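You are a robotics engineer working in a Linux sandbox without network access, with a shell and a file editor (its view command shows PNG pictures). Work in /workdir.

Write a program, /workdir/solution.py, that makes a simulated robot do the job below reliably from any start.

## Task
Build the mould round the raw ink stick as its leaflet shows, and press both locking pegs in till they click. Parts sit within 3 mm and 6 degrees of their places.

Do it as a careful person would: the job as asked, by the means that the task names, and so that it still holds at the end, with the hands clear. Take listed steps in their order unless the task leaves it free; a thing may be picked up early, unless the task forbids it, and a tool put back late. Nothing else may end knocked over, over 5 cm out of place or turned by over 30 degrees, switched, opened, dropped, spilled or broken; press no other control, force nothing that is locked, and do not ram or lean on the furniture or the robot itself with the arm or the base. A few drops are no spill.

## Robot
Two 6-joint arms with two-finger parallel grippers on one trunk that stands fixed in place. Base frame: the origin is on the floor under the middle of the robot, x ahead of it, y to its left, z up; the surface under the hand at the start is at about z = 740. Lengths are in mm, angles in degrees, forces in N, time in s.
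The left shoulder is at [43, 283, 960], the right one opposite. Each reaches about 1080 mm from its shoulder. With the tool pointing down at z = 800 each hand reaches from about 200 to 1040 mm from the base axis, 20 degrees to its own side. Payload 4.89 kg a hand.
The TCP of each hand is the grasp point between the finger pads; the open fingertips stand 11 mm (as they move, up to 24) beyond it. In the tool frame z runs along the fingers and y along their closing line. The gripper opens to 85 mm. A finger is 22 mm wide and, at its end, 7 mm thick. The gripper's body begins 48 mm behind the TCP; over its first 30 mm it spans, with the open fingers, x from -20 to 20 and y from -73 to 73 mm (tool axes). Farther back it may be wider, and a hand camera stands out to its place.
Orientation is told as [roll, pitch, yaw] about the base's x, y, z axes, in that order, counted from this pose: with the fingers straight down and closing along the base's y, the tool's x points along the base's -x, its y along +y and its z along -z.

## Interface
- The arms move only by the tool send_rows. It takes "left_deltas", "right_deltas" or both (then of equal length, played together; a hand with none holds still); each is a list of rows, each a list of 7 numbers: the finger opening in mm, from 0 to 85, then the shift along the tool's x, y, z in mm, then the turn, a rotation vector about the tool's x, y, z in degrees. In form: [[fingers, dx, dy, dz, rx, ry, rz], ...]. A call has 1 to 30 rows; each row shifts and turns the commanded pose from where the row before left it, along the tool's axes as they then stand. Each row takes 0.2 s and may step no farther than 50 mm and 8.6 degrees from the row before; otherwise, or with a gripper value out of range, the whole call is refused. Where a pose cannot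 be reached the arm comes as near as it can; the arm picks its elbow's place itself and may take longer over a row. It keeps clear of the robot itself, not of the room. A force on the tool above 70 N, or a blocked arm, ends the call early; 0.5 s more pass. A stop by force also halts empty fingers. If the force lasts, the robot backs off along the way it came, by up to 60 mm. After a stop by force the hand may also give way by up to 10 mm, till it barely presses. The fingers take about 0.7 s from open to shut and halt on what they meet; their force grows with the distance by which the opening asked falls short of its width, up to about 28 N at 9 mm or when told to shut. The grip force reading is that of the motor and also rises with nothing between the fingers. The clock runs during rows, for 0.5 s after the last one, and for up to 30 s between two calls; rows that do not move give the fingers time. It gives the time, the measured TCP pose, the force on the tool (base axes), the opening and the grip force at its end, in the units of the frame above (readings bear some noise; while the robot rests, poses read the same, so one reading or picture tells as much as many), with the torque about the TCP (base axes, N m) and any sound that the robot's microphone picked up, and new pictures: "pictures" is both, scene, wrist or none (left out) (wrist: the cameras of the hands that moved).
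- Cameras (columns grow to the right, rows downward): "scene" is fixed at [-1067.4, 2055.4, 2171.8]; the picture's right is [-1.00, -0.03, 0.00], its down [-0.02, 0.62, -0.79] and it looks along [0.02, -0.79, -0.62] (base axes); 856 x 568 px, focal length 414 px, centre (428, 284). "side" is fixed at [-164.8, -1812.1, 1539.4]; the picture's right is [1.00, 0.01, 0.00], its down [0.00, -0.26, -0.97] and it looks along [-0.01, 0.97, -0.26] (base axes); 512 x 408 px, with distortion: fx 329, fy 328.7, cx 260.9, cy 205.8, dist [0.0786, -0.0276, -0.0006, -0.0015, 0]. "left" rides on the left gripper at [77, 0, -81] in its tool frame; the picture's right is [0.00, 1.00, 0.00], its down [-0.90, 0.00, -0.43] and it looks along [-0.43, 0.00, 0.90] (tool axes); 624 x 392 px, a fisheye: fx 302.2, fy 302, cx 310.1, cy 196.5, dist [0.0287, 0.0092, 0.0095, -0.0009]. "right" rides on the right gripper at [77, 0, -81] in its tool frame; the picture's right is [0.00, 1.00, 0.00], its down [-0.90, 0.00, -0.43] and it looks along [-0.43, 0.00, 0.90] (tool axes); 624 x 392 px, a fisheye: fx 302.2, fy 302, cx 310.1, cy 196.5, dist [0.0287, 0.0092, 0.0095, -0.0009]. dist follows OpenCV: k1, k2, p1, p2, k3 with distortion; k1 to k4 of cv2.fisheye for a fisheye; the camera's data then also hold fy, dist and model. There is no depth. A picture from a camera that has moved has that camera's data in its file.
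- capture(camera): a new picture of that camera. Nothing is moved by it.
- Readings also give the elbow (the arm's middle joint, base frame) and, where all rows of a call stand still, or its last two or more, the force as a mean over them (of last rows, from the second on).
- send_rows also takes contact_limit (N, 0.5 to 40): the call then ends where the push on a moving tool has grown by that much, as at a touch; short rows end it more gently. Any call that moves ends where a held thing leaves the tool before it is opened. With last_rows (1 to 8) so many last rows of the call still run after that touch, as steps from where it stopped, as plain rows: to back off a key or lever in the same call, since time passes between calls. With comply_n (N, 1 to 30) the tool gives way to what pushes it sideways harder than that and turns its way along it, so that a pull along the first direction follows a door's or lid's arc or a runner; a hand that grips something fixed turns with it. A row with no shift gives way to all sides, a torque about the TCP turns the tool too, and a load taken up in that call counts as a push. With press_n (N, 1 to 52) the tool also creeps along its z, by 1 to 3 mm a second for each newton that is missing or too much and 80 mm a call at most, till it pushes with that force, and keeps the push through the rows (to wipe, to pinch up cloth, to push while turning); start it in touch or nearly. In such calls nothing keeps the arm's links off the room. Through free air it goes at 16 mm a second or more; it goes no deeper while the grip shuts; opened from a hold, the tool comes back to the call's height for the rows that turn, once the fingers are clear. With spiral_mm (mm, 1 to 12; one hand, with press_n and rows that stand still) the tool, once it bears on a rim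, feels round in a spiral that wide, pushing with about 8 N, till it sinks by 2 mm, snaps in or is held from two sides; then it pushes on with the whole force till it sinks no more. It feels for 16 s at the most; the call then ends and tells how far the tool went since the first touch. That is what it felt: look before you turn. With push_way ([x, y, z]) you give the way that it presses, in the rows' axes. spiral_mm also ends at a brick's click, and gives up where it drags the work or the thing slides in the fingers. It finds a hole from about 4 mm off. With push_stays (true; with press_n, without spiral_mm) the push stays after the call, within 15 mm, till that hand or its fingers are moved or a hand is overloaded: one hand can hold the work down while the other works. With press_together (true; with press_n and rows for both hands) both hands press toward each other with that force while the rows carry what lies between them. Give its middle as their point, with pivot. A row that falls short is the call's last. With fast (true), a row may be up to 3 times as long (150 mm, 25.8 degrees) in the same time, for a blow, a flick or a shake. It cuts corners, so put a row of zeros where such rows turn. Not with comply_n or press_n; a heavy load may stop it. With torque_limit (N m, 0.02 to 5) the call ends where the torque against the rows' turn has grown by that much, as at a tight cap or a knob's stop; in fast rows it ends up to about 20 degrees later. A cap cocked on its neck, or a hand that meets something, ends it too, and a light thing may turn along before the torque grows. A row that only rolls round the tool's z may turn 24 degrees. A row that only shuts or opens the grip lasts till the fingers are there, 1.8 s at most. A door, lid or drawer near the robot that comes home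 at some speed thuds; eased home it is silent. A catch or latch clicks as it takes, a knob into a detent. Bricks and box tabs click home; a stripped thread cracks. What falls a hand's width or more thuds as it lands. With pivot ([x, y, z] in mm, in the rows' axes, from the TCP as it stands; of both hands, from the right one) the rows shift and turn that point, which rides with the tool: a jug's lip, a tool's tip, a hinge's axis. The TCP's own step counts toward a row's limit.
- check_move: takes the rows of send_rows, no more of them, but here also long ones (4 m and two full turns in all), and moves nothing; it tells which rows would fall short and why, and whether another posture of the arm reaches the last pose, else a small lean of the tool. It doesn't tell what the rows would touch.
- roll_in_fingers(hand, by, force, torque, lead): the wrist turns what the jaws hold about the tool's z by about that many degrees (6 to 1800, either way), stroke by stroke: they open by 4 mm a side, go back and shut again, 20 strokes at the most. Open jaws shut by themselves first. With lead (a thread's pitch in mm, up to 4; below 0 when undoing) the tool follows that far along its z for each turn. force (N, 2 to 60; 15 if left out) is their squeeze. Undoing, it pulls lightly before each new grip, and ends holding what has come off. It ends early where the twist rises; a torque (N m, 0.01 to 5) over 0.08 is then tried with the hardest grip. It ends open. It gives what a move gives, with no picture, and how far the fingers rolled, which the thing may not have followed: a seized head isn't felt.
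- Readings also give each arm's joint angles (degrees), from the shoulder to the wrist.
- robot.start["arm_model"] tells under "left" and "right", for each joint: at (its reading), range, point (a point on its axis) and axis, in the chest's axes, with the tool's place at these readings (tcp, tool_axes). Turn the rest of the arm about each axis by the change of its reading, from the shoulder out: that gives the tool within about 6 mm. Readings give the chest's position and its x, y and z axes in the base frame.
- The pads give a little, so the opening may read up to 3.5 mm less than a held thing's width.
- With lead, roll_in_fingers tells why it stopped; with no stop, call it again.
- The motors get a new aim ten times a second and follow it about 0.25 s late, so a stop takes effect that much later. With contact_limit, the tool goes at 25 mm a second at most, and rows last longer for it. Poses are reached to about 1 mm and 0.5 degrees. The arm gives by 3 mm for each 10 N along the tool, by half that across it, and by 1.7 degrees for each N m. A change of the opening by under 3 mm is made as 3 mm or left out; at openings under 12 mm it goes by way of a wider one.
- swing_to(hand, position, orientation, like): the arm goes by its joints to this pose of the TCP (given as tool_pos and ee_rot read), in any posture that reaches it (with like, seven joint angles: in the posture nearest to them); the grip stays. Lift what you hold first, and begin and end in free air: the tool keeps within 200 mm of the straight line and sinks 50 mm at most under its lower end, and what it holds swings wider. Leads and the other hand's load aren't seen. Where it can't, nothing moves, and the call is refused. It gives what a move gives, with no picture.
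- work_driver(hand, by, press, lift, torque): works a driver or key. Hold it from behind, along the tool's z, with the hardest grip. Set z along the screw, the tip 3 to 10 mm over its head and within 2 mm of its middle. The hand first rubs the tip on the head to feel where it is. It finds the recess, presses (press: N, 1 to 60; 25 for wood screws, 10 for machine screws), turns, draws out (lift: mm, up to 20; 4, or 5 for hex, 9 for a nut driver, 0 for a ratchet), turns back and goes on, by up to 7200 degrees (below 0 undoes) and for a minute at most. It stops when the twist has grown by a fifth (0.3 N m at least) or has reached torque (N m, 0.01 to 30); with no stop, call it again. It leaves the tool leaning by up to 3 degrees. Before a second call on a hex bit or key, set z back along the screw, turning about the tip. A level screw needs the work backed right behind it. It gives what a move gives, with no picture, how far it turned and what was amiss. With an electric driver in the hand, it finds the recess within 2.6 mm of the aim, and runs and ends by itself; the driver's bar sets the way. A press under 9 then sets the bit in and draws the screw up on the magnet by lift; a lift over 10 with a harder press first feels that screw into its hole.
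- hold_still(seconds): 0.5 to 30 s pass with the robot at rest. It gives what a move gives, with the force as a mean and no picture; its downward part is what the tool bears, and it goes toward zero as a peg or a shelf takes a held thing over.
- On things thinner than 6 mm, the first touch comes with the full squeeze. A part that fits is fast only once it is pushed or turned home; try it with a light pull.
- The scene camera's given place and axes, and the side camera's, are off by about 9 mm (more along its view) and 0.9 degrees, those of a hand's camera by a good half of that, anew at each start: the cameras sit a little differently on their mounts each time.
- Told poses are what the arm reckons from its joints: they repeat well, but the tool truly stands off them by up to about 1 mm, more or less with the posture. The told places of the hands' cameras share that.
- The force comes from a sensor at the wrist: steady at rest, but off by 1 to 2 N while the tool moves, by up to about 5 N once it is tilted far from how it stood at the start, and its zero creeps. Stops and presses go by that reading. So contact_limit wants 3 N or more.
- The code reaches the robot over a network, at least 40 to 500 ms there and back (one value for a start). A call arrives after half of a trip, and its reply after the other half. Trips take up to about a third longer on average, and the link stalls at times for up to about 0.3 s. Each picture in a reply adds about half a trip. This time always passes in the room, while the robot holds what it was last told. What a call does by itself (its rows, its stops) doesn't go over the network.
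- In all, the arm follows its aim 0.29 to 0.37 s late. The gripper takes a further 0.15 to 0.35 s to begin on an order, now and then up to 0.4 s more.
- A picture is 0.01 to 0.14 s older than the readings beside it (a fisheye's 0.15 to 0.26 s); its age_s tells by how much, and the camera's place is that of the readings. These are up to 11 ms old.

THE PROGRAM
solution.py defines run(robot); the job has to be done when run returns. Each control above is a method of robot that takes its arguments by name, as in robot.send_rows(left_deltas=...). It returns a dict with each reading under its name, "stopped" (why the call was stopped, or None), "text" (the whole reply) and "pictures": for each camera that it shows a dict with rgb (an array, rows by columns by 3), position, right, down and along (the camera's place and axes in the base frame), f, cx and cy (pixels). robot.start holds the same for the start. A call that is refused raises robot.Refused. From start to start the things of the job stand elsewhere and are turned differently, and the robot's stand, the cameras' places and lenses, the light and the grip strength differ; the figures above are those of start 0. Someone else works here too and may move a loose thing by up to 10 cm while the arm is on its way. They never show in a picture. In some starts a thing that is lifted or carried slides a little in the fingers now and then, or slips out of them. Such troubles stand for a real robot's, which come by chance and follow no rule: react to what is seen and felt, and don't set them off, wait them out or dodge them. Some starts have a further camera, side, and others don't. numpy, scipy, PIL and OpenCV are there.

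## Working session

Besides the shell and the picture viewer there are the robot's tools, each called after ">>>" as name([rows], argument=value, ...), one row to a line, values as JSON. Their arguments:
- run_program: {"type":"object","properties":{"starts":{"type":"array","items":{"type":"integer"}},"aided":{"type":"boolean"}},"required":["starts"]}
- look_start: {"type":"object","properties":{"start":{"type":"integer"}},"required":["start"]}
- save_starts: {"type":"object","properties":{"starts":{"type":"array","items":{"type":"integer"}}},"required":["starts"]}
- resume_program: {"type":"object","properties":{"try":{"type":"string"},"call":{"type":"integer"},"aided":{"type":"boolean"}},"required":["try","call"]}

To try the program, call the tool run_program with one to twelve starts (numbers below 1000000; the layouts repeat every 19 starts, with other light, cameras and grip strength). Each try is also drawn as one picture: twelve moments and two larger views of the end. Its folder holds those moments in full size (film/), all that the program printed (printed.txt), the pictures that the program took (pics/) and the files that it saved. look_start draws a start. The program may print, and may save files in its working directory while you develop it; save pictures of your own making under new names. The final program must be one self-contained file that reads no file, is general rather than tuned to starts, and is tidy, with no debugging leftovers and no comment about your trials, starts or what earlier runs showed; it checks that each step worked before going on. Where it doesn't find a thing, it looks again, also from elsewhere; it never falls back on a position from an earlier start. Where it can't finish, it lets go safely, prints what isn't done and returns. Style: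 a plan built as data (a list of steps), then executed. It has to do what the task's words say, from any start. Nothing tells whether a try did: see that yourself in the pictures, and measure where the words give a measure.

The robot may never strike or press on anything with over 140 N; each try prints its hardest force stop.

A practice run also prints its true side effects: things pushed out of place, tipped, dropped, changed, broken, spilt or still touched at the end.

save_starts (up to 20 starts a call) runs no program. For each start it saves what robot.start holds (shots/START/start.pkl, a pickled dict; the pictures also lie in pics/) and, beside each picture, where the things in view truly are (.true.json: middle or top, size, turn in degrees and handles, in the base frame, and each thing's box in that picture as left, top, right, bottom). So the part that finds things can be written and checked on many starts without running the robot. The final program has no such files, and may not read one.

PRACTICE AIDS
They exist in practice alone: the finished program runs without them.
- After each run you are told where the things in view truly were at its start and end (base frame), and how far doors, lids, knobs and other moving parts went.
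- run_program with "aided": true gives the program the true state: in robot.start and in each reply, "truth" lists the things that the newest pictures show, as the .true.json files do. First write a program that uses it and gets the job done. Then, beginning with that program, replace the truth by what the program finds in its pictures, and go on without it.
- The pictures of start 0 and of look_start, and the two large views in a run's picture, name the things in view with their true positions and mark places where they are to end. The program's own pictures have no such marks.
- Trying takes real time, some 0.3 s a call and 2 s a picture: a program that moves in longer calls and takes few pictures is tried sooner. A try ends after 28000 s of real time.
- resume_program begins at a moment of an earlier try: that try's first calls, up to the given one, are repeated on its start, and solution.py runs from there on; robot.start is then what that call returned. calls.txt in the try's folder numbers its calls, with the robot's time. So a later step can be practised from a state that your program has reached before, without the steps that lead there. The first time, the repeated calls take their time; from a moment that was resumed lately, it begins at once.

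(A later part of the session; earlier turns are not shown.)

View /workdir/runs/066_start93009/film.png

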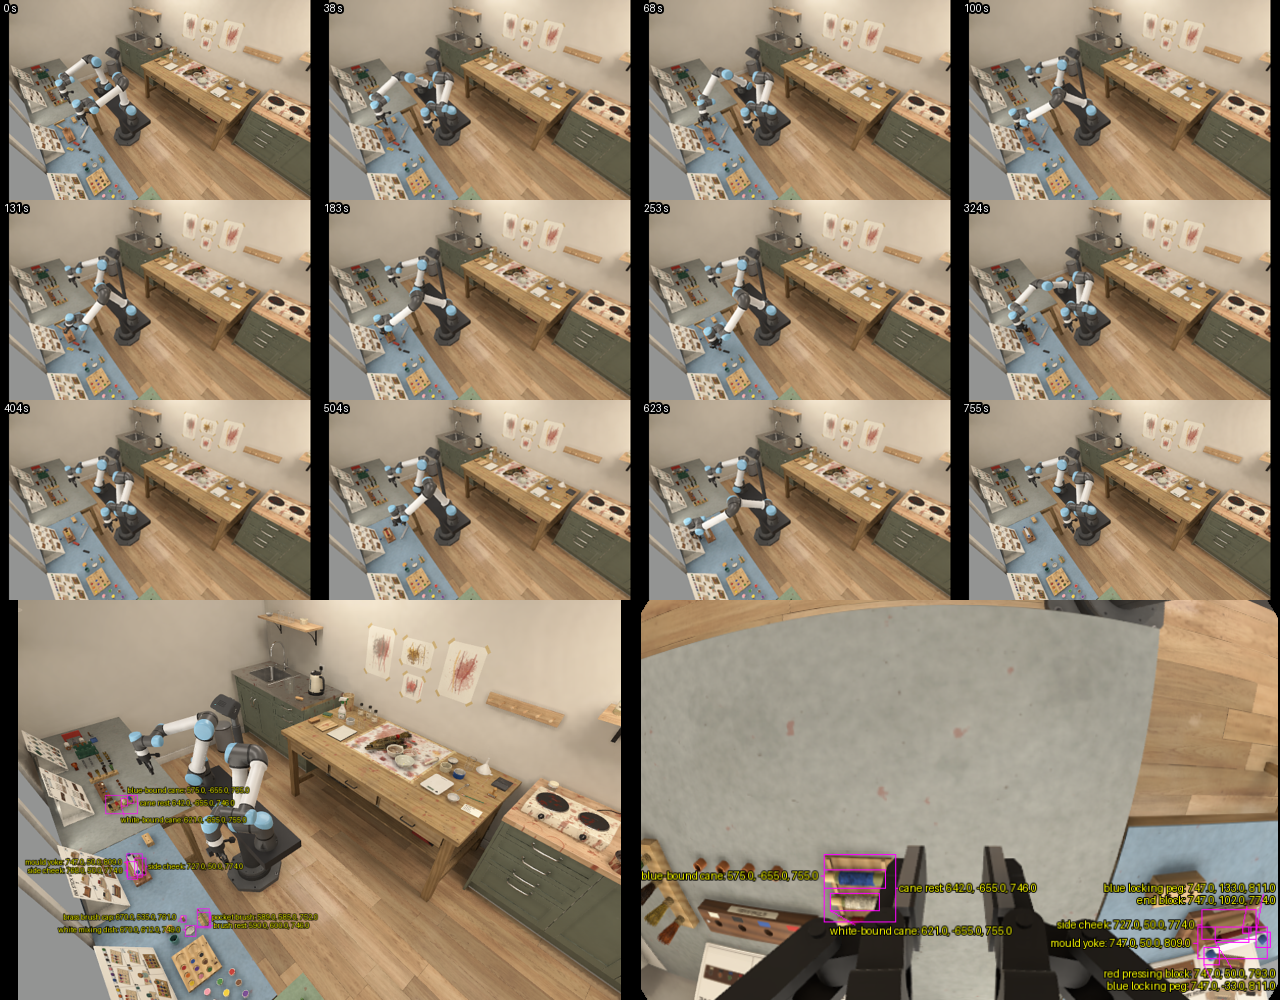

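View /workdir/view/v.png

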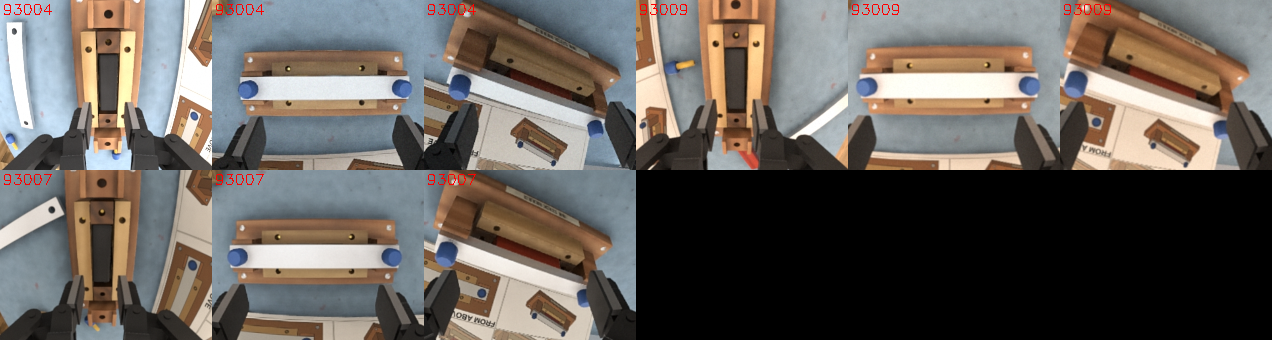

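>>> run_program(starts=[93011,93012,93013,93014,93015,93016,93017,93018,93019], aided=false)

```text
start 93011: the program ran to its end; ended at 815 s after 303 calls; force stops 0; side effects: none; picture: runs/067_start93011/film.png
truly, at the start (base frame, mm): carved die middle [665.0, 303.0, 746.0], turned 136.0 degrees; end block middle [769.0, 338.0, 754.0], turned 35.0 degrees; side cheek middle [725.0, -139.0, 754.0], turned -91.0 degrees; end block middle [853.0, 312.0, 754.0], turned -55.0 degrees; side cheek middle [722.0, 9.0, 754.0], turned -85.0 degrees; raw ink stick middle [737.0, 235.0, 746.0], turned 7.0 degrees; red pressing block middle [844.0, 226.0, 749.0], turned 131.0 degrees; mould yoke middle [647.0, 31.0, 746.0], turned -97.0 degrees; blue locking peg middle [782.0, -159.0, 749.0], turned -94.0 degrees; blue locking peg middle [804.0, -222.0, 749.0], turned 89.0 degrees; peg holder middle [667.0, -148.0, 756.0], turned -90.0 degrees; brass brush cap middle [720.0, 535.0, 761.0], turned -90.0 degrees; cork stopper middle [797.0, 537.0, 751.0], turned -90.0 degrees; pocket brush middle [639.0, 585.0, 752.0], turned 0.0 degrees; brush rest middle [640.0, 600.0, 746.0], turned -90.0 degrees; white mixing dish middle [720.0, 612.0, 749.0], turned -90.0 degrees
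truly, at the end (base frame, mm): carved die middle [797.0, 50.0, 766.0], turned -90.0 degrees; end block middle [797.0, -3.0, 774.0], turned 0.0 degrees; side cheek middle [818.0, 50.0, 774.0], turned -90.0 degrees; end block middle [797.0, 102.0, 774.0], turned -90.0 degrees; side cheek middle [776.0, 50.0, 774.0], turned -90.0 degrees; raw ink stick middle [797.0, 50.0, 778.0], turned 89.0 degrees; red pressing block middle [797.0, 51.0, 793.0], turned 90.0 degrees; mould yoke middle [797.0, 50.0, 809.0], turned -90.0 degrees; blue locking peg middle [797.0, -33.0, 811.0], turned -169.0 degrees; blue locking peg middle [797.0, 133.0, 811.0], turned -179.0 degrees; pocket brush middle [639.0, 585.0, 752.0], turned 0.0 degrees; blue-bound cane middle [625.0, -655.0, 755.0], turned -179.0 degrees; brush rest middle [640.0, 600.0, 746.0], turned -90.0 degrees; white-bound cane middle [671.0, -655.0, 755.0], turned -179.0 degrees; brass brush cap middle [720.0, 535.0, 761.0], turned -90.0 degrees; cane rest middle [692.0, -655.0, 746.0], turned -90.0 degrees
lay the carved die on its pins: the carved die slipped from the fingers
set the first side cheek: the side cheek does not lie as it did

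start 93012: the program ran to its end; ended at 723 s after 261 calls; force stops 0; side effects: none; picture: runs/067_start93012/film.png
truly, at the start (base frame, mm): carved die middle [579.0, 207.0, 746.0], turned -81.0 degrees; end block middle [534.0, 28.0, 754.0], turned -113.0 degrees; side cheek middle [672.0, -254.0, 754.0], turned -31.0 degrees; end block middle [480.0, 59.0, 754.0], turned -108.0 degrees; side cheek middle [511.0, -240.0, 754.0], turned 91.0 degrees; raw ink stick middle [663.0, 176.0, 746.0], turned 71.0 degrees; red pressing block middle [774.0, 208.0, 749.0], turned -75.0 degrees; mould yoke middle [599.0, -101.0, 746.0], turned -102.0 degrees; blue locking peg middle [724.0, 64.0, 749.0], turned 61.0 degrees; blue locking peg middle [512.0, -350.0, 749.0], turned 121.0 degrees; brass brush cap middle [620.0, 385.0, 761.0], turned -90.0 degrees; peg holder middle [567.0, -298.0, 756.0], turned -90.0 degrees; cork stopper middle [697.0, 387.0, 751.0], turned -90.0 degrees; teal water pot middle [697.0, 465.0, 761.0], turned -90.0 degrees; white mixing dish middle [620.0, 462.0, 749.0], turned -90.0 degrees; pocket brush middle [539.0, 435.0, 752.0], turned 0.0 degrees
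truly, at the end (base frame, mm): carved die middle [697.0, -100.0, 766.0], turned -90.0 degrees; end block middle [697.0, -47.0, 774.0], turned 0.0 degrees; side cheek middle [718.0, -100.0, 774.0], turned -90.0 degrees; end block middle [697.0, -153.0, 774.0], turned 0.0 degrees; side cheek middle [677.0, -100.0, 774.0], turned 90.0 degrees; raw ink stick middle [698.0, -99.0, 778.0], turned -89.0 degrees; red pressing block middle [698.0, -99.0, 793.0], turned -90.0 degrees; mould yoke middle [697.0, -100.0, 809.0], turned 90.0 degrees; blue locking peg middle [697.0, -183.0, 811.0], turned 172.0 degrees; blue locking peg middle [697.0, -17.0, 811.0], turned 179.0 degrees; pocket brush middle [539.0, 435.0, 752.0], turned 0.0 degrees; brush rest middle [540.0, 450.0, 746.0], turned -90.0 degrees; white mixing dish middle [620.0, 462.0, 749.0], turned -90.0 degrees; brass brush cap middle [620.0, 385.0, 761.0], turned -90.0 degrees; peg holder middle [567.0, -298.0, 756.0], turned -90.0 degrees; paint block middle [662.0, 630.0, 753.0], turned -90.0 degrees

start 93013: the program ran to its end; ended at 763 s after 267 calls; force stops 0; side effects: none; picture: runs/067_start93013/film.png
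truly, at the start (base frame, mm): carved die middle [591.0, 134.0, 746.0], turned 0.0 degrees; end block middle [491.0, 121.0, 754.0], turned -171.0 degrees; side cheek middle [738.0, -225.0, 754.0], turned -114.0 degrees; end block middle [604.0, -131.0, 754.0], turned 9.0 degrees; side cheek middle [668.0, -349.0, 754.0], turned 14.0 degrees; raw ink stick middle [699.0, 269.0, 746.0], turned 144.0 degrees; red pressing block middle [709.0, 149.0, 749.0], turned -113.0 degrees; mould yoke middle [544.0, -2.0, 746.0], turned 35.0 degrees; blue locking peg middle [501.0, -139.0, 749.0], turned -115.0 degrees; blue locking peg middle [661.0, -173.0, 749.0], turned 162.0 degrees; peg holder middle [567.0, -248.0, 756.0], turned -90.0 degrees; brass brush cap middle [620.0, 435.0, 761.0], turned -90.0 degrees; cork stopper middle [697.0, 437.0, 751.0], turned -90.0 degrees
truly, at the end (base frame, mm): carved die middle [697.0, -50.0, 766.0], turned -90.0 degrees; end block middle [697.0, -103.0, 774.0], turned -180.0 degrees; side cheek middle [718.0, -50.0, 774.0], turned 90.0 degrees; end block middle [697.0, 3.0, 774.0], turned 0.0 degrees; side cheek middle [676.0, -50.0, 774.0], turned -90.0 degrees; raw ink stick middle [697.0, -50.0, 778.0], turned 90.0 degrees; red pressing block middle [698.0, -50.0, 793.0], turned 90.0 degrees; mould yoke middle [697.0, -50.0, 809.0], turned 90.0 degrees; blue locking peg middle [697.0, -133.0, 811.0], turned -169.0 degrees; blue locking peg middle [697.0, 33.0, 811.0], turned -84.0 degrees; pocket brush middle [539.0, 485.0, 752.0], turned 0.0 degrees; brush rest middle [540.0, 500.0, 746.0], turned -90.0 degrees; brass brush cap middle [620.0, 435.0, 761.0], turned -90.0 degrees; white mixing dish middle [620.0, 512.0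, 749.0], turned -90.0 degrees; blue-bound cane middle [525.0, -755.0, 755.0], turned -179.0 degrees; white-bound cane middle [571.0, -755.0, 755.0], turned -179.0 degrees
stick the second peg in: the locking peg does not lie as it did

start 93014: the program ran to its end; ended at 748 s after 265 calls; force stops 0; side effects: none; picture: runs/067_start93014/film.png
truly, at the start (base frame, mm): carved die middle [570.0, 300.0, 746.0], turned 9.0 degrees; end block middle [690.0, 408.0, 754.0], turned -44.0 degrees; side cheek middle [676.0, -68.0, 754.0], turned -29.0 degrees; end block middle [602.0, 53.0, 754.0], turned -67.0 degrees; side cheek middle [552.0, -213.0, 754.0], turned 35.0 degrees; raw ink stick middle [555.0, 391.0, 746.0], turned 108.0 degrees; red pressing block middle [721.0, 302.0, 749.0], turned -144.0 degrees; mould yoke middle [537.0, 134.0, 746.0], turned -101.0 degrees; blue locking peg middle [856.0, -156.0, 750.0], turned -174.0 degrees; blue locking peg middle [784.0, -150.0, 749.0], turned -143.0 degrees; peg holder middle [567.0, -98.0, 756.0], turned -90.0 degrees; black-bound cane middle [663.0, -605.0, 755.0], turned -179.0 degrees; red-bound cane middle [617.0, -605.0, 755.0], turned -179.0 degrees; white-bound cane middle [571.0, -605.0, 755.0], turned -179.0 degrees; cane rest middle [592.0, -605.0, 746.0], turned -90.0 degrees; blue-bound cane middle [525.0, -605.0, 755.0], turned -179.0 degrees
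truly, at the end (base frame, mm): carved die middle [697.0, 100.0, 766.0], turned -90.0 degrees; end block middle [697.0, 153.0, 774.0], turned 90.0 degrees; side cheek middle [676.0, 100.0, 774.0], turned -90.0 degrees; end block middle [697.0, 47.0, 774.0], turned 90.0 degrees; side cheek middle [718.0, 100.0, 774.0], turned 90.0 degrees; raw ink stick middle [698.0, 101.0, 778.0], turned -90.0 degrees; red pressing block middle [697.0, 100.0, 793.0], turned 90.0 degrees; mould yoke middle [697.0, 100.0, 809.0], turned -90.0 degrees; blue locking peg middle [697.0, 17.0, 811.0], turned -173.0 degrees; blue locking peg middle [697.0, 183.0, 811.0], turned 165.0 degrees; blue-bound cane middle [525.0, -605.0, 755.0], turned -179.0 degrees; white-bound cane middle [571.0, -605.0, 755.0], turned -179.0 degrees; cane rest middle [592.0, -605.0, 746.0], turned -90.0 degrees; red-bound cane middle [617.0, -605.0, 755.0], turned -179.0 degrees; white mixing dish middle [620.0, 662.0, 749.0], turned -90.0 degrees; black-bound cane middle [663.0, -605.0, 755.0], turned -179.0 degrees

start 93015: the program ran to its end; ended at 744 s after 257 calls; force stops 0; side effects: none; picture: runs/067_start93015/film.png
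truly, at the start (base frame, mm): carved die middle [669.0, 306.0, 746.0], turned -65.0 degrees; end block middle [613.0, 188.0, 754.0], turned 26.0 degrees; side cheek middle [549.0, -241.0, 754.0], turned -81.0 degrees; end block middle [701.0, 200.0, 754.0], turned -3.0 degrees; side cheek middle [759.0, -230.0, 754.0], turned -18.0 degrees; raw ink stick middle [576.0, 24.0, 746.0], turned -133.0 degrees; red pressing block middle [766.0, 314.0, 749.0], turned 38.0 degrees; mould yoke middle [658.0, 50.0, 746.0], turned -93.0 degrees; blue locking peg middle [790.0, -303.0, 749.0], turned -94.0 degrees; blue locking peg middle [610.0, -340.0, 749.0], turned -171.0 degrees; peg holder middle [617.0, -248.0, 756.0], turned -90.0 degrees; brass brush cap middle [670.0, 435.0, 761.0], turned -90.0 degrees; pocket brush middle [589.0, 485.0, 752.0], turned 0.0 degrees; cork stopper middle [747.0, 437.0, 751.0], turned -90.0 degrees; brush rest middle [590.0, 500.0, 746.0], turned -90.0 degrees; white mixing dish middle [670.0, 512.0, 749.0], turned -90.0 degrees
truly, at the end (base frame, mm): carved die middle [747.0, -50.0, 766.0], turned -90.0 degrees; end block middle [747.0, 3.0, 774.0], turned -90.0 degrees; side cheek middle [768.0, -50.0, 774.0], turned -90.0 degrees; end block middle [747.0, -103.0, 774.0], turned 0.0 degrees; side cheek middle [726.0, -50.0, 774.0], turned 90.0 degrees; raw ink stick middle [747.0, -51.0, 778.0], turned -90.0 degrees; red pressing block middle [748.0, -51.0, 793.0], turned 90.0 degrees; mould yoke middle [747.0, -51.0, 809.0], turned -90.0 degrees; blue locking peg middle [747.0, -133.0, 811.0], turned 154.0 degrees; blue locking peg middle [747.0, 33.0, 811.0], turned 179.0 degrees; pocket brush middle [589.0, 485.0, 752.0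], turned 0.0 degrees; brush rest middle [590.0, 500.0, 746.0], turned -90.0 degrees; brass brush cap middle [670.0, 435.0, 761.0], turned -90.0 degrees; white mixing dish middle [670.0, 512.0, 749.0], turned -90.0 degrees; blue-bound cane middle [575.0, -755.0, 755.0], turned -179.0 degrees; white-bound cane middle [621.0, -755.0, 755.0], turned -179.0 degrees

start 93016: the program ran to its end; ended at 754 s after 278 calls; force stops 0; side effects: none; picture: runs/067_start93016/film.png
truly, at the start (base frame, mm): carved die middle [576.0, 133.0, 746.0], turned -23.0 degrees; end block middle [622.0, -7.0, 754.0], turned 125.0 degrees; side cheek middle [591.0, -335.0, 754.0], turned -171.0 degrees; end block middle [671.0, 117.0, 754.0], turned -94.0 degrees; side cheek middle [806.0, -222.0, 754.0], turned -28.0 degrees; raw ink stick middle [503.0, -118.0, 746.0], turned -94.0 degrees; red pressing block middle [528.0, 36.0, 749.0], turned -87.0 degrees; mould yoke middle [572.0, -50.0, 746.0], turned -90.0 degrees; blue locking peg middle [841.0, -329.0, 749.0], turned -47.0 degrees; blue locking peg middle [627.0, -76.0, 749.0], turned 140.0 degrees; peg holder middle [567.0, -248.0, 756.0], turned -90.0 degrees; red-bound cane middle [617.0, -755.0, 755.0], turned -179.0 degrees; black-bound cane middle [663.0, -755.0, 755.0], turned -179.0 degrees; white-bound cane middle [571.0, -755.0, 755.0], turned -179.0 degrees; cane rest middle [592.0, -755.0, 746.0], turned -90.0 degrees; blue-bound cane middle [525.0, -755.0, 755.0], turned -179.0 degrees
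truly, at the end (base frame, mm): carved die middle [697.0, -50.0, 766.0], turned 90.0 degrees; end block middle [697.0, 3.0, 774.0], turned 0.0 degrees; side cheek middle [718.0, -50.0, 774.0], turned 90.0 degrees; end block middle [697.0, -103.0, 774.0], turned -90.0 degrees; side cheek middle [676.0, -49.0, 774.0], turned -90.0 degrees; raw ink stick middle [697.0, -48.0, 778.0], turned -90.0 degrees; red pressing block middle [697.0, -49.0, 793.0], turned -90.0 degrees; mould yoke middle [697.0, -49.0, 809.0], turned -90.0 degrees; blue locking peg middle [697.0, 33.0, 811.0], turned 169.0 degrees; blue locking peg middle [697.0, -133.0, 811.0], turned -164.0 degrees; pocket brush middle [539.0, 485.0, 752.0], turned 0.0 degrees; brush rest middle [540.0, 500.0, 746.0], turned -90.0 degrees; white mixing dish middle [620.0, 512.0, 749.0], turned -90.0 degrees; blue-bound cane middle [525.0, -755.0, 755.0], turned -179.0 degrees; white-bound cane middle [571.0, -755.0, 755.0], turned -179.0 degrees; teal water pot middle [697.0, 515.0, 761.0], turned -90.0 degrees
set the first end block: the end block does not lie as it did

start 93017: the program ran to its end; ended at 820 s after 285 calls; force stops 0; side effects: none; picture: runs/067_start93017/film.png
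truly, at the start (base frame, mm): carved die middle [616.0, -134.0, 746.0], turned -119.0 degrees; end block middle [717.0, 128.0, 754.0], turned 1.0 degrees; side cheek middle [488.0, -250.0, 754.0], turned -87.0 degrees; end block middle [644.0, 104.0, 754.0], turned 27.0 degrees; side cheek middle [676.0, -276.0, 754.0], turned 60.0 degrees; raw ink stick middle [578.0, 245.0, 746.0], turned 43.0 degrees; red pressing block middle [726.0, 176.0, 749.0], turned 179.0 degrees; mould yoke middle [506.0, -39.0, 746.0], turned -67.0 degrees; blue locking peg middle [582.0, -335.0, 749.0], turned 177.0 degrees; blue locking peg middle [763.0, -13.0, 749.0], turned 133.0 degrees; peg holder middle [567.0, -248.0, 756.0], turned -90.0 degrees
truly, at the end (base frame, mm): carved die middle [697.0, -50.0, 766.0], turned -90.0 degrees; end block middle [697.0, -103.0, 774.0], turned 0.0 degrees; side cheek middle [718.0, -50.0, 774.0], turned -90.0 degrees; end block middle [697.0, 3.0, 774.0], turned -180.0 degrees; side cheek middle [677.0, -49.0, 774.0], turned 90.0 degrees; red pressing block middle [697.0, -50.0, 793.0], turned 90.0 degrees; mould yoke middle [697.0, -49.0, 809.0], turned -90.0 degrees; blue locking peg middle [697.0, -133.0, 811.0], turned 167.0 degrees; blue locking peg middle [697.0, 33.0, 811.0], turned 168.0 degrees; blue-bound cane middle [525.0, -755.0, 755.0], turned -179.0 degrees; white-bound cane middle [571.0, -755.0, 755.0], turned -179.0 degrees; teal water pot middle [697.0, 515.0, 761.0], turned -90.0 degrees; cane rest middle [592.0, -755.0, 746.0], turned -90.0 degrees; paint block middle [662.0, 680.0, 753.0], turned -90.0 degrees; cork stopper middle [697.0, 437.0, 751.0], turned -90.0 degrees; peg holder middle [567.0, -248.0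, 756.0], turned -90.0 degrees

start 93018: the program ran to its end; ended at 784 s after 276 calls; force stops 0; side effects: none; picture: runs/067_start93018/film.png
truly, at the start (base frame, mm): carved die middle [579.0, 384.0, 746.0], turned -30.0 degrees; end block middle [506.0, 110.0, 754.0], turned 165.0 degrees; side cheek middle [590.0, 76.0, 754.0], turned -105.0 degrees; end block middle [824.0, 373.0, 754.0], turned -62.0 degrees; side cheek middle [793.0, -193.0, 754.0], turned -168.0 degrees; raw ink stick middle [767.0, 236.0, 746.0], turned -109.0 degrees; red pressing block middle [499.0, 54.0, 749.0], turned -8.0 degrees; mould yoke middle [621.0, 241.0, 746.0], turned -3.0 degrees; blue locking peg middle [588.0, 186.0, 750.0], turned 155.0 degrees; blue locking peg middle [494.0, -39.0, 749.0], turned 89.0 degrees; peg holder middle [567.0, -148.0, 756.0], turned -90.0 degrees; brass brush cap middle [620.0, 535.0, 761.0], turned -90.0 degrees; cork stopper middle [697.0, 537.0, 751.0], turned -90.0 degrees; teal water pot middle [697.0, 615.0, 761.0], turned -90.0 degrees; white mixing dish middle [620.0, 612.0, 749.0], turned -90.0 degrees; pocket brush middle [539.0, 585.0, 752.0], turned 0.0 degrees
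truly, at the end (base frame, mm): carved die middle [697.0, 50.0, 766.0], turned 90.0 degrees; end block middle [697.0, -3.0, 774.0], turned -90.0 degrees; side cheek middle [676.0, 50.0, 774.0], turned 90.0 degrees; end block middle [697.0, 103.0, 774.0], turned 90.0 degrees; side cheek middle [718.0, 50.0, 774.0], turned -90.0 degrees; red pressing block middle [698.0, 50.0, 793.0], turned -90.0 degrees; mould yoke middle [697.0, 50.0, 809.0], turned 90.0 degrees; blue locking peg middle [697.0, -33.0, 811.0], turned -173.0 degrees; blue locking peg middle [697.0, 133.0, 811.0], turned -131.0 degrees; pocket brush middle [539.0, 585.0, 752.0], turned 0.0 degrees; brush rest middle [540.0, 600.0, 746.0], turned -90.0 degrees; blue-bound cane middle [525.0, -655.0, 755.0], turned -179.0 degrees; brass brush cap middle [620.0, 535.0, 761.0], turned -90.0 degrees; white-bound cane middle [571.0, -655.0, 755.0], turned -179.0 degrees; cane rest middle [592.0, -655.0, 746.0], turned -90.0 degrees; white mixing dish middle [620.0, 612.0, 749.0], turned -90.0 degrees

start 93019: the program ran to its end; ended at 1050 s after 363 calls; force stops 0; side effects: none; picture: runs/067_start93019/film.png
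truly, at the start (base frame, mm): carved die middle [566.0, 314.0, 746.0], turned 49.0 degrees; end block middle [681.0, 257.0, 754.0], turned 15.0 degrees; side cheek middle [572.0, -2.0, 754.0], turned -87.0 degrees; end block middle [755.0, 219.0, 754.0], turned 140.0 degrees; side cheek middle [766.0, -38.0, 754.0], turned -92.0 degrees; raw ink stick middle [738.0, 329.0, 746.0], turned -110.0 degrees; red pressing block middle [506.0, 56.0, 749.0], turned 133.0 degrees; mould yoke middle [552.0, 150.0, 746.0], turned 13.0 degrees; blue locking peg middle [633.0, -223.0, 750.0], turned 166.0 degrees; blue locking peg middle [619.0, 37.0, 749.0], turned 108.0 degrees; peg holder middle [567.0, -148.0, 756.0], turned -90.0 degrees
truly, at the end (base frame, mm): carved die middle [697.0, 50.0, 766.0], turned -90.0 degrees; end block middle [697.0, 103.0, 774.0], turned 0.0 degrees; side cheek middle [718.0, 50.0, 774.0], turned 90.0 degrees; end block middle [697.0, -2.0, 774.0], turned -90.0 degrees; side cheek middle [676.0, 50.0, 774.0], turned -90.0 degrees; red pressing block middle [697.0, 50.0, 793.0], turned 90.0 degrees; mould yoke middle [697.0, 50.0, 809.0], turned 90.0 degrees; blue locking peg middle [697.0, -33.0, 811.0], turned -164.0 degrees; blue locking peg middle [697.0, 133.0, 811.0], turned -178.0 degrees; pocket brush middle [539.0, 585.0, 752.0], turned 0.0 degrees; brush rest middle [540.0, 600.0, 746.0], turned -90.0 degrees; blue-bound cane middle [525.0, -655.0, 755.0], turned -179.0 degrees; brass brush cap middle [620.0, 535.0, 761.0], turned -90.0 degrees; white-bound cane middle [571.0, -655.0, 755.0], turned -179.0 degrees; cane rest middle [592.0, -655.0, 746.0], turned -90.0 degrees; white mixing dish middle [620.0, 612.0, 749.0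], turned -90.0 degrees
set the first side cheek: the side cheek slipped from the fingers
set the first side cheek: the side cheek slipped from the fingers
```

```bash
cd /workdir && python3 dev/sheet.py 067_start93017:697,-50 067_start93018:697,50 067_start93019:697,50 067_start93016:697,-50; cmp solution.py dev/final_v12.py && cmp solution.py runs/067_start93019/solution.py && echo same; grep -c "" runs/067_start930*/printed.txt
```

```text
067_start93017 base fit 0.91 ink score 0.79 off [ 0.5  1.8 -0.2]
067_start93018 base fit 0.90 ink score 0.62 off [-0.3 -1.3 -2.7]
067_start93019 base fit 0.93 ink score 0.87 off [-0.6  0.6 -0.2]
067_start93016 base fit 0.95 ink score 0.70 off [ 0.8 -0.6  0. ]
same
runs/067_start93011/printed.txt:2
runs/067_start93012/printed.txt:0
runs/067_start93013/printed.txt:1
runs/067_start93014/printed.txt:0
runs/067_start93015/printed.txt:0
runs/067_start93016/printed.txt:1
runs/067_start93017/printed.txt:0
runs/067_start93018/printed.txt:0
runs/067_start93019/printed.txt:2
```

```bash
cd /workdir && sed -n '/^# -* the task/,$p' solution.py | tail -n 330; grep -n "^# ---" solution.py
```

```text
38:# ---------------------------------------------------------------- geometry
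168:# ---------------------------------------------------------------- the things
261:# ---------------------------------------------------------------- the gripper
376:# ---------------------------------------------------------------- vision
861:# ---------------------------------------------------------------- the arms
1053:# ---------------------------------------------------------------- the plan
```

View /workdir/view/v.png

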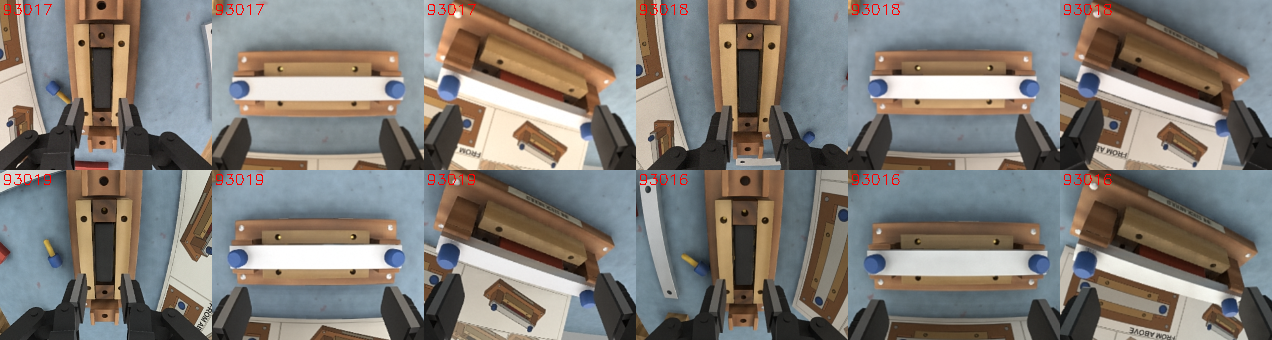

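```bash
cd /workdir && sed -n '1053,1420p' solution.py
```

```text
# ---------------------------------------------------------------- the plan

@dataclass(eq=False)
class Step:
    action: str    # the method of Job that does it
    name: str
    kind: Kind = None
    seat: tuple = ()    # the part's middle in the base's frame
    way_in: tuple = ()    # the places that it passes, from the seat; the first is clear of the mould
    drop: float = 0.0    # how far over its seat the fingers have to let it go
    nudge: float = 1.0    # how far aside it is tried where it does not go in


SIDE_NAMES = {-1: "first", 1: "second"}
PLAN = [
    Step("survey", "find the base and the parts"),
    Step("fit", "lay the carved die on its pins", DIE, (0, 0, 6), [(0, 0, 15)]),
    *(Step("fit", f"set the {SIDE_NAMES[s]} end block", END, (s * 53, 0, 14), [(0, 0, 21)]) for s in SIDES),
    *(Step("fit", f"set the {SIDE_NAMES[s]} side cheek", CHEEK, (0, s * 20.9, 14),
           [(0, s * 1.6, 32), (0, s * 1.6, 24), (0, 0, 20)]) for s in SIDES),
    Step("fit", "put in the ink stick", INK, (0, 0, 18), [(0, 0, 21)], drop=12),
    Step("fit", "put in the pressing block", RED, (0, 0, 33), [(0, 0, 9)]),
    Step("fit", "lay the yoke on the posts", YOKE, (0, 0, 49), [(0, 0, 12)]),
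    *(step for s in SIDES for step in (
        Step("fit", f"stick the {SIDE_NAMES[s]} peg in", PEG, (s * POST_AT, 0, 51), [(0, 0, 31)], drop=10, nudge=2.5),
        Step("press", f"press the {SIDE_NAMES[s]} peg home", PEG, (s * POST_AT, 0, 51)))),
    Step("inspect", "check the finished mould"),
]

PATIENCE = 24    # setbacks allowed in one step
SEEN, GLIMPSED = 0.6, 0.4    # the scores from which a thing counts as seen, and as worth a closer look
EASY = 12.0    # the play that an arm must have left where it works
CARRY = 885.0    # the TCP's height on the way
HOVER = 24.0    # the fingertips' height over a seated part before they feel for it
PARKED = (380, 520, 1000)
DETOURS = [(1000, 1000), (800, 300), (720, 240), (640, 160), (560, 80)]    # how far ahead and across the TCP may go
SURVEY = [(560, 200, 1060, 0), (700, 230, 1040, 0)]    # x, y to the arm's own side, z, yaw
SEARCH = [(620, 0, 1040, 0), (640, 380, 1040, 0), (760, 100, 1040, 80), (760, 300, 1040, -80)]
# Views of a place: the hand's angles and the camera's distance.
BASE_VIEWS = [((0, 0, 0), 290), ((0, 0, 90), 200), ((0, 0, -90), 200), ((0, 0, 0), 190), ((0, -30, 0), 230),
              ((0, -25, 55), 220), ((0, -25, -55), 220)]
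ROUND_VIEWS = [((0, 20, 0), 260), ((0, -15, 110), 240), ((0, -20, 30), 240), ((0, -20, -30), 240),
               ((0, -15, -110), 240)]
NUDGES = [(0, 0), (0, 0), (1, 0), (-1, 0), (2, 0), (-2, 0), (0, 1), (0, -1)]    # along the pads and across them
# Ways for a part to slide down in the fingers: how far aside and swung as well, and how doubtful that is.
SLIDES = [(0, 0, 0.08), (10, 0, 0.18), (10, 20, 0.25)]


def seat_poses(step, base):
    """All poses of a part that count as sitting in its seat."""
    seat = base @ frame(step.seat, (0, 90 * (step.kind is PEG), 0))
    return [seat @ turn for turn in step.kind.symmetries]


def sits(step, pose, base):
    """Whether a part is in its seat; a peg may still stand proud of it."""
    seat = min(seat_poses(step, base), key=lambda seat: askew(seat, pose))
    shift, proud = pose[:3, 3] - seat[:3, 3], step.drop * (step.kind is PEG)
    sway = norm(step.kind.shape.corners @ (pose - seat)[:3, :3].T, axis=1).max()
    return norm(shift[:2]) < 2.8 and -2.5 < shift[2] < 2.5 + proud and sway < 4 + proud / 5


def carried(hand):
    return raised(hand, max(30.0, CARRY - hand[2, 3]))


def way_out(hand):
    """The most upward direction in which the fingers slide along what lies between them."""
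    way = np.array([0, 0, 1]) - hand[2, 1] * hand[:3, 1]
    return way / norm(way)


def footprint(points):
    """A map of the table with 1 under the hull of these points."""
    cells = ((points[:, :2] - GRID_CORNER) / GRID).round().astype(np.int32)
    return cv2.fillConvexPoly(np.zeros(table_grid(TABLE).shape[:2], np.uint8), cv2.convexHull(cells[:, ::-1].copy()), 1)


def on_grid(layer, points):
    """A map's values under these points."""
    index = ((points[:, :2] - GRID_CORNER) / GRID).round().astype(int).clip(0, np.subtract(layer.shape, 1))
    return layer[index[:, 0], index[:, 1]]


class Job:
    """What is known of the workplace, and the skills that the plan's steps are made of."""

    def __init__(self, robot):
        self.arms = [Arm(robot, side) for side in ("left", "right")]
        self.arm = self.arms[1]    # the arm at work; the other one is parked
        self.leaflets = []
        self.loose = []    # things that lie upright on the table
        self.fallen = []    # parts that lie in any other way
        self.missing = []    # things that are gone from where they last were
        self.seated = {}    # by step, with poses in the base's frame
        self.bare = np.zeros(table_grid(TABLE).shape[:2], np.uint8)    # a map of where the table was last seen bare
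        self.outside = None    # a map of the distance from the area that the job's things took up at first
        self.target = None    # the thing that the fingers are about to take
        self.failed_grasps = []
        self.troublesome = []    # parts as they lay when they gave a setback
        self.done = set()

    # ------------------------------------------------------------ moving among the things

    def mould(self, base):
        return [Thing(BASE, base)] + [Thing(part.kind, base @ part.pose) for part in self.seated.values()]

    def fixtures(self, arm):
        return self.leaflets + (self.mould(arm.base) if arm.base is not None else [])

    def things(self, arm, without=None):
        pins = [Thing(PINS, arm.base)] if arm.base is not None else []
        return [thing for thing in self.fixtures(arm) + pins + self.fallen + self.loose if thing is not without]

    def next_step(self, kind):
        """The step that fits the next part of this kind."""
        return min((step for step in PLAN if step.kind is kind and step.action == "fit"), key=self.done.__contains__)

    def forget(self, thing):
        self.loose, self.fallen = ([other for other in things if other is not thing]
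                                   for things in (self.loose, self.fallen))

    def ease(self, arm, *poses):
        """The least play that the arm has at these poses; below 0 where it cannot or must not go."""
        plays, wrists = zip(*map(arm.chain.reach, poses))
        return min(plays) if clearance(self.leaflets, np.vstack(wrists), 100) > 80 else -1

    def use(self, arm):
        if arm is not self.arm:
            self.park(next(other for other in self.arms if other is not arm))
            self.arm = arm

    def park(self, arm):
        self.travel(arm, frame(np.multiply(PARKED, (1, arm.sign, 1))))

    def travel(self, arm, pose):
        """Goes to a pose over what is in the way, a part as low as that allows.

        Where the leaflets or the arm's reach call for it, the hand is drawn back or held upright on the way.
        """
        start, goal = arm.aim, arm.chain.waypoint(pose)
        if norm(goal[:2] - start[:2]) < 15 and norm(goal[3:] - start[3:]) < 15:
            return arm.follow([goal], step=15)
        skin, things, routes = gripper_skin(arm.span if arm.held else arm.asked)[::3], self.things(arm), []
        if arm.held:
            skin = np.vstack([skin, apply(arm.held.pose, arm.held.kind.shape.points)])
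        pace, floor = (25, TABLE + 18) if arm.held else (40, TABLE + 80)
        low_things = [thing for thing in things if thing.kind is not LEAFLET]
        for extra, (ahead, across), lean in itertools.product(range(0, 250, 40), DETOURS, (1, 0)):
            corners = [(min(x, ahead), arm.sign * max(arm.sign * y, -across), z, lean * roll, lean * pitch, yaw)
                       for x, y, z, roll, pitch, yaw in (start, goal)]
            route = np.array(filled([start, *np.array(corners), goal], pace))
            for point in route:
                while clearance(low_things, apply(posed(point), skin), floor=floor + extra) < 18:
                    point[2] += 6
            route[:, 2] = maximum_filter1d(route[:, 2], 3)
            room = clearance(self.leaflets, np.vstack([apply(posed(point), skin) for point in route]), 7)
            plays = np.array([self.ease(arm, posed(point)) for point in route])
            if plays.min() > -8:
                routes.append((room + (plays - 4).clip(max=0).sum(), route))
                if routes[-1][0] > 6:
                    break
        if not routes:
            raise Setback(f"the {arm.side} arm has no safe way")
        route = best(routes)
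        up = between(start, np.r_[start[:2], max(start[2], route[0][2]), start[3:]], 15, 8)
        arm.follow([*up, *route, route[-1], *between(route[-1], goal, 15, 8)], step=pace + 1)

    # ------------------------------------------------------------ looking

    def look_from(self, arm, pose):
        self.use(arm)
        arm.asked = OPEN
        self.travel(arm, pose)
        return arm.look()

    def look_over(self, arm, x, y, z, yaw):
        return self.look_from(arm, frame((x, y * arm.sign, z), (0, 0, yaw)))

    def viewpoints(self, arm, target, ways):
        """Poses with the target in the middle of the picture, or as near to that as there is reach and room."""
        inward = (arm.chain.points[0] - target) * (1, 1, 0)
        poses = []
        for rpy, distance in ways:
            centred = frame(target, rpy) @ frame((77 - 0.43 * distance, 0, 0.9 * distance - 81))
            for shift, height in itertools.product(range(0, 100, 15), (0, 30)):
                pose = raised(moved(centred, shift * inward / norm(inward)), height)
                if (clearance(self.things(arm), apply(pose, gripper_skin(OPEN))) > 18
                        and self.ease(arm, pose) > EASY):
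                    poses.append(pose)
                    break
        return poses

    def look_round(self, target):
        """Views of a place from all sides, by the arm that gets most of them."""
        poses = {arm: self.viewpoints(arm, target, ROUND_VIEWS) for arm in self.arms}
        arm = max(self.arms, key=lambda arm: (len(poses[arm]), arm is self.arm))
        return [self.look_from(arm, pose) for pose in poses[arm]]

    def take_stock(self, arm, view):
        """Puts what a view shows of the loose things in place of what was known of that area."""
        fixed, before = self.fixtures(arm) + self.fallen, self.loose
        found = [thing for kind in LOOSE_KINDS for thing in detect(view, kind, fixed) if thing.score > SEEN
                 and min(other.distance([thing.pose[:3, 3]])[0] for other in fixed) > 0]
        for thing in before:
            _, colour, in_sight = agreement(view, thing.kind, thing.pose, fixed)
            if in_sight < 0.95:
                found.append(thing)
            elif colour > 0.5:
                again = measure(view, thing.kind, thing.pose, fixed)
                found.append(again if again.score > SEEN else Thing(thing.kind, thing.pose, SEEN))
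        self.loose = distinct(found)
        self.missing += [thing for thing in before if not any(thing.is_at(other) for other in self.loose)]
        cells = table_grid(TABLE)
        pixels = view.project(cells)
        steep = view.shows(pixels) & (norm(cells - view.eye, axis=2) < 1.5 * (view.eye[2] - TABLE))
        self.bare[steep] = view.likeness("table", pixels)[steep] > 0.5

    def calibrate_camera(self, arm, rough):
        views = [self.look_from(arm, pose) for pose in self.viewpoints(arm, rough, BASE_VIEWS)]
        sightings = {view: base.pose for view, base in zip(views, map(sight_base, views)) if base.score > 0.5}
        if len(sightings) < 3:
            raise Setback("the base was not seen well enough")
        correction, base = calibrate(list(sightings), list(sightings.values()))
        for view in sightings:
            view.remount(arm.mount @ correction)
        if np.median([agreement(view, BASE, base)[0] for view in sightings]) < 0.6:
            raise Setback("the views of the base do not agree")
        arm.mount = arm.mount @ correction
        arm.base = base if base[1, 0] > 0 else base @ frame(rpy=(0, 0, 180))

    def review(self, views):
        """Checks the seated parts that show; one that is found out of its seat has to be fitted again."""
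        arm = self.arm
        for step, part in list(self.seated.items()):
            pose = arm.base @ part.pose
            others = [other for other in self.things(arm) if not other.is_at(Thing(part.kind, pose))]
            if np.mean([agreement(view, part.kind, pose, others)[2] for view in views]) > 0.3:
                seen = measure_freely(views, part.kind, pose, others, (2, 1, 0.5))
                if seen.score < SEEN or not sits(step, seen.pose, arm.base):
                    seen = locate(views, part.kind, pose[:3, 3], others, [pose])
                if seen.score > SEEN and not self.is_seated(step, seen):
                    del self.seated[step]
                    self.fallen.append(seen)
                    self.done -= {other for other in PLAN if other.seat == step.seat}

    def hunt(self, lost):
        """Seeks a missing part from all sides around where it last was, however it may have fallen."""
        kind, centre = lost.kind, np.r_[lost.pose[:2, 3], TABLE + 20]
        views = self.look_round(centre)
        self.forget(lost)
        arm, known = self.arm, self.loose
        if len(views) > 2:
            self.take_stock(arm, views[0])
            self.loose = [thing for thing in self.loose if thing.kind is not kind
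                          or norm(thing.pose[:2, 3] - centre[:2]) > 130 or any(map(thing.is_at, known))]
            seats = [raised(seat_poses(step, arm.base)[0], step.drop * (kind is PEG))
                     for step in PLAN if step.kind is kind and step.action == "fit" and step not in self.seated]
            found = locate(views, kind, centre, self.things(arm), seats)
            if found.score > GLIMPSED:
                self.note(found)
            if norm(centre - arm.base[:3, 3]) < 160:
                self.review(views)
        self.missing.remove(lost)

    def note(self, thing):
        """Lists a part as loose if it lies upright on the table, else as fallen."""
        pose = min((thing.pose @ turn for turn in thing.kind.symmetries), key=tilt)
        height = TABLE + thing.kind.size[2] / 2
        if tilt(pose) < 9 and abs(pose[2, 3] - height) < 2:
            self.loose.append(Thing(thing.kind, frame((*pose[:2, 3], height), (0, 0, angles(pose)[2])), thing.score))
        else:
            self.fallen.append(Thing(thing.kind, pose, thing.score))

    def find(self, kind, near=None):
        """The free parts of this kind; where none is known, it is sought, at last all over the table."""
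        places = list(itertools.product(self.arms, SURVEY + SEARCH))
        centres = [self.arm.base] + [frame((x, y, 0)) for x in (760, 560) for y in (-330, -110, 110, 330)]
        while True:
            fallen, loose, missing = ([thing for thing in things if thing.kind is kind]
                                      for things in (self.fallen, self.loose, self.missing))
            if fallen or loose:
                loose.sort(key=lambda thing: -thing.score if near is None else apart(thing.pose, near))
                return fallen + loose
            if missing:
                self.hunt(missing[-1])
            elif places:
                arm, place = places.pop(0)
                self.take_stock(arm, self.look_over(arm, *place))
            elif centres:
                self.missing.append(Thing(kind, centres.pop(0)))
            else:
                raise Impasse(f"no {kind.name} was found")

    def measure_held(self, arm, view):
        """Finds how the part sits in the fingers now, where it may have slid or swung."""
        hand, kind = arm.pose, arm.held.kind
        axes, pivot = hand[:3, :3], hand @ frame((0, 0, -15))
        stayed = fit_pose([view], kind, arm.load.pose, (0.3, 0.5, 0.15, 0.2, 0.15, 0.3), (1, 0.5, 0.5), axes=axes)
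        choices = [(agreement(view, kind, stayed)[0], stayed)]
        for aside, swung, doubt in SLIDES:
            slides = [inv(stayed) @ pivot @ frame((x, 0, z), (0, swing, 0)) @ inv(pivot) @ stayed for x, z, swing
                      in itertools.product(range(-aside, aside + 1), range(-10, 1), range(-swung, swung + 1, 2))]
            slid = fit_pose([view], kind, slide_onto_edges(view, kind, stayed, slides),
                            (0.1 + aside / 5, 0.2, 2, 0.2, 0.15 + swung / 10, 0.2), (1, 0.5, 0.5), axes=axes)
            rise = (inv(pivot) @ slid @ inv(stayed) @ pivot)[2, 3]
            doubt += 0.1 * max(0, rise - 0.5) + 0.1 * (kind is PEG)
            choices.append((agreement(view, kind, slid)[0] - doubt, slid))
        arm.held.pose = inv(hand) @ best(choices)

    def measure_base(self, arm, view):
        """The base's pose as the arm reckons it in its present posture."""
        others = self.mould(arm.base)[1:] + self.fallen + self.loose
        if arm.held:
            others.append(arm.load)
        return fit_pose([view], BASE, arm.base, (1, 1, 0.2, 0.05, 0.05, 0.3), (1.5, 0.8, 0.5), others)

    # ------------------------------------------------------------ picking up and putting down

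    def seating(self, arm, step, held, base):
        """The easiest pose of the hand that brings a part, held like this, to its seat; or None."""
        skin, choices = gripper_skin(step.kind.size[1] + 6), []
        for seat in seat_poses(step, base):
            hand = raised(seat, step.drop) @ inv(held)
            if tilt(hand) < (60 if step.kind is PEG else 22) and clearance(self.things(arm), apply(hand, skin)) > 0.3:
                ease = self.ease(arm, hand, carried(hand))
                nearness = askew(hand, arm.pose) < 10 and arm.held is not None
                if ease > EASY - 4 * nearness:
                    choices.append((min(ease, 45) + 100 * nearness - abs(angles(hand)[2]) / 10, hand))
        return best(choices)

    def grasp_room(self, thing, grasp):
        """The room that the gripper has at a grasp, and the opening with which it gets there."""
        hand = thing.pose @ grasp.pose
        if apply(hand, gripper_skin(grasp.width))[:, 2].min() > TABLE + 1.2:
            for margin in (9, 4.5):
                opening = min(OPEN, grasp.width + margin)
                points = apply(hand, gripper_skin(opening))
                points = np.vstack([points, points[::2] + 15 * way_out(hand)])
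                room = clearance(self.things(self.arm, without=thing), points, 6)
                if room > 1 and thing.distance(points).min() > 1:
                    return room - (9 - margin), opening
        return None, None

    def trespass(self, hand, opening):
        """How far the gripper reaches out of the job's area where it is low enough to meet other things."""
        body = apply(hand, gripper_skin(opening))
        return on_grid(self.outside, body[body[:, 2] < TABLE + 60]).max(initial=50) - 50

    def choose_grasp(self, thing, step, most=3):
        """The arm and grasp that bring a part to its seat with the fewest regrasps, up to most; or None."""
        rooms = {}
        for moves in range(most + 1):
            choices = []
            for grasp in sorted(grasps(thing.kind)[0], key=lambda grasp: grasp.cost):
                hand = thing.pose @ grasp.pose
                if grasp.moves > moves or tilt(hand) > STEEPEST or len(choices) > 60:
                    continue
                if grasp not in rooms:
                    rooms[grasp] = self.grasp_room(thing, grasp)[0]
                if rooms[grasp] is None:
                    continue
                cost = (grasp.cost - 3 * rooms[grasp] + leaning_cost(hand) + self.trespass(hand, grasp.width)
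                        + 15 * sum(apart(hand, other) < 5 and askew(hand, other) < 20 for other in self.failed_grasps))
                for arm in self.arms:
                    ease = self.ease(arm, hand, carried(hand))
                    if ease > EASY:
                        choices.append((cost - min(ease, 40) / 5 - 2 * (arm is self.arm), arm, grasp))
```

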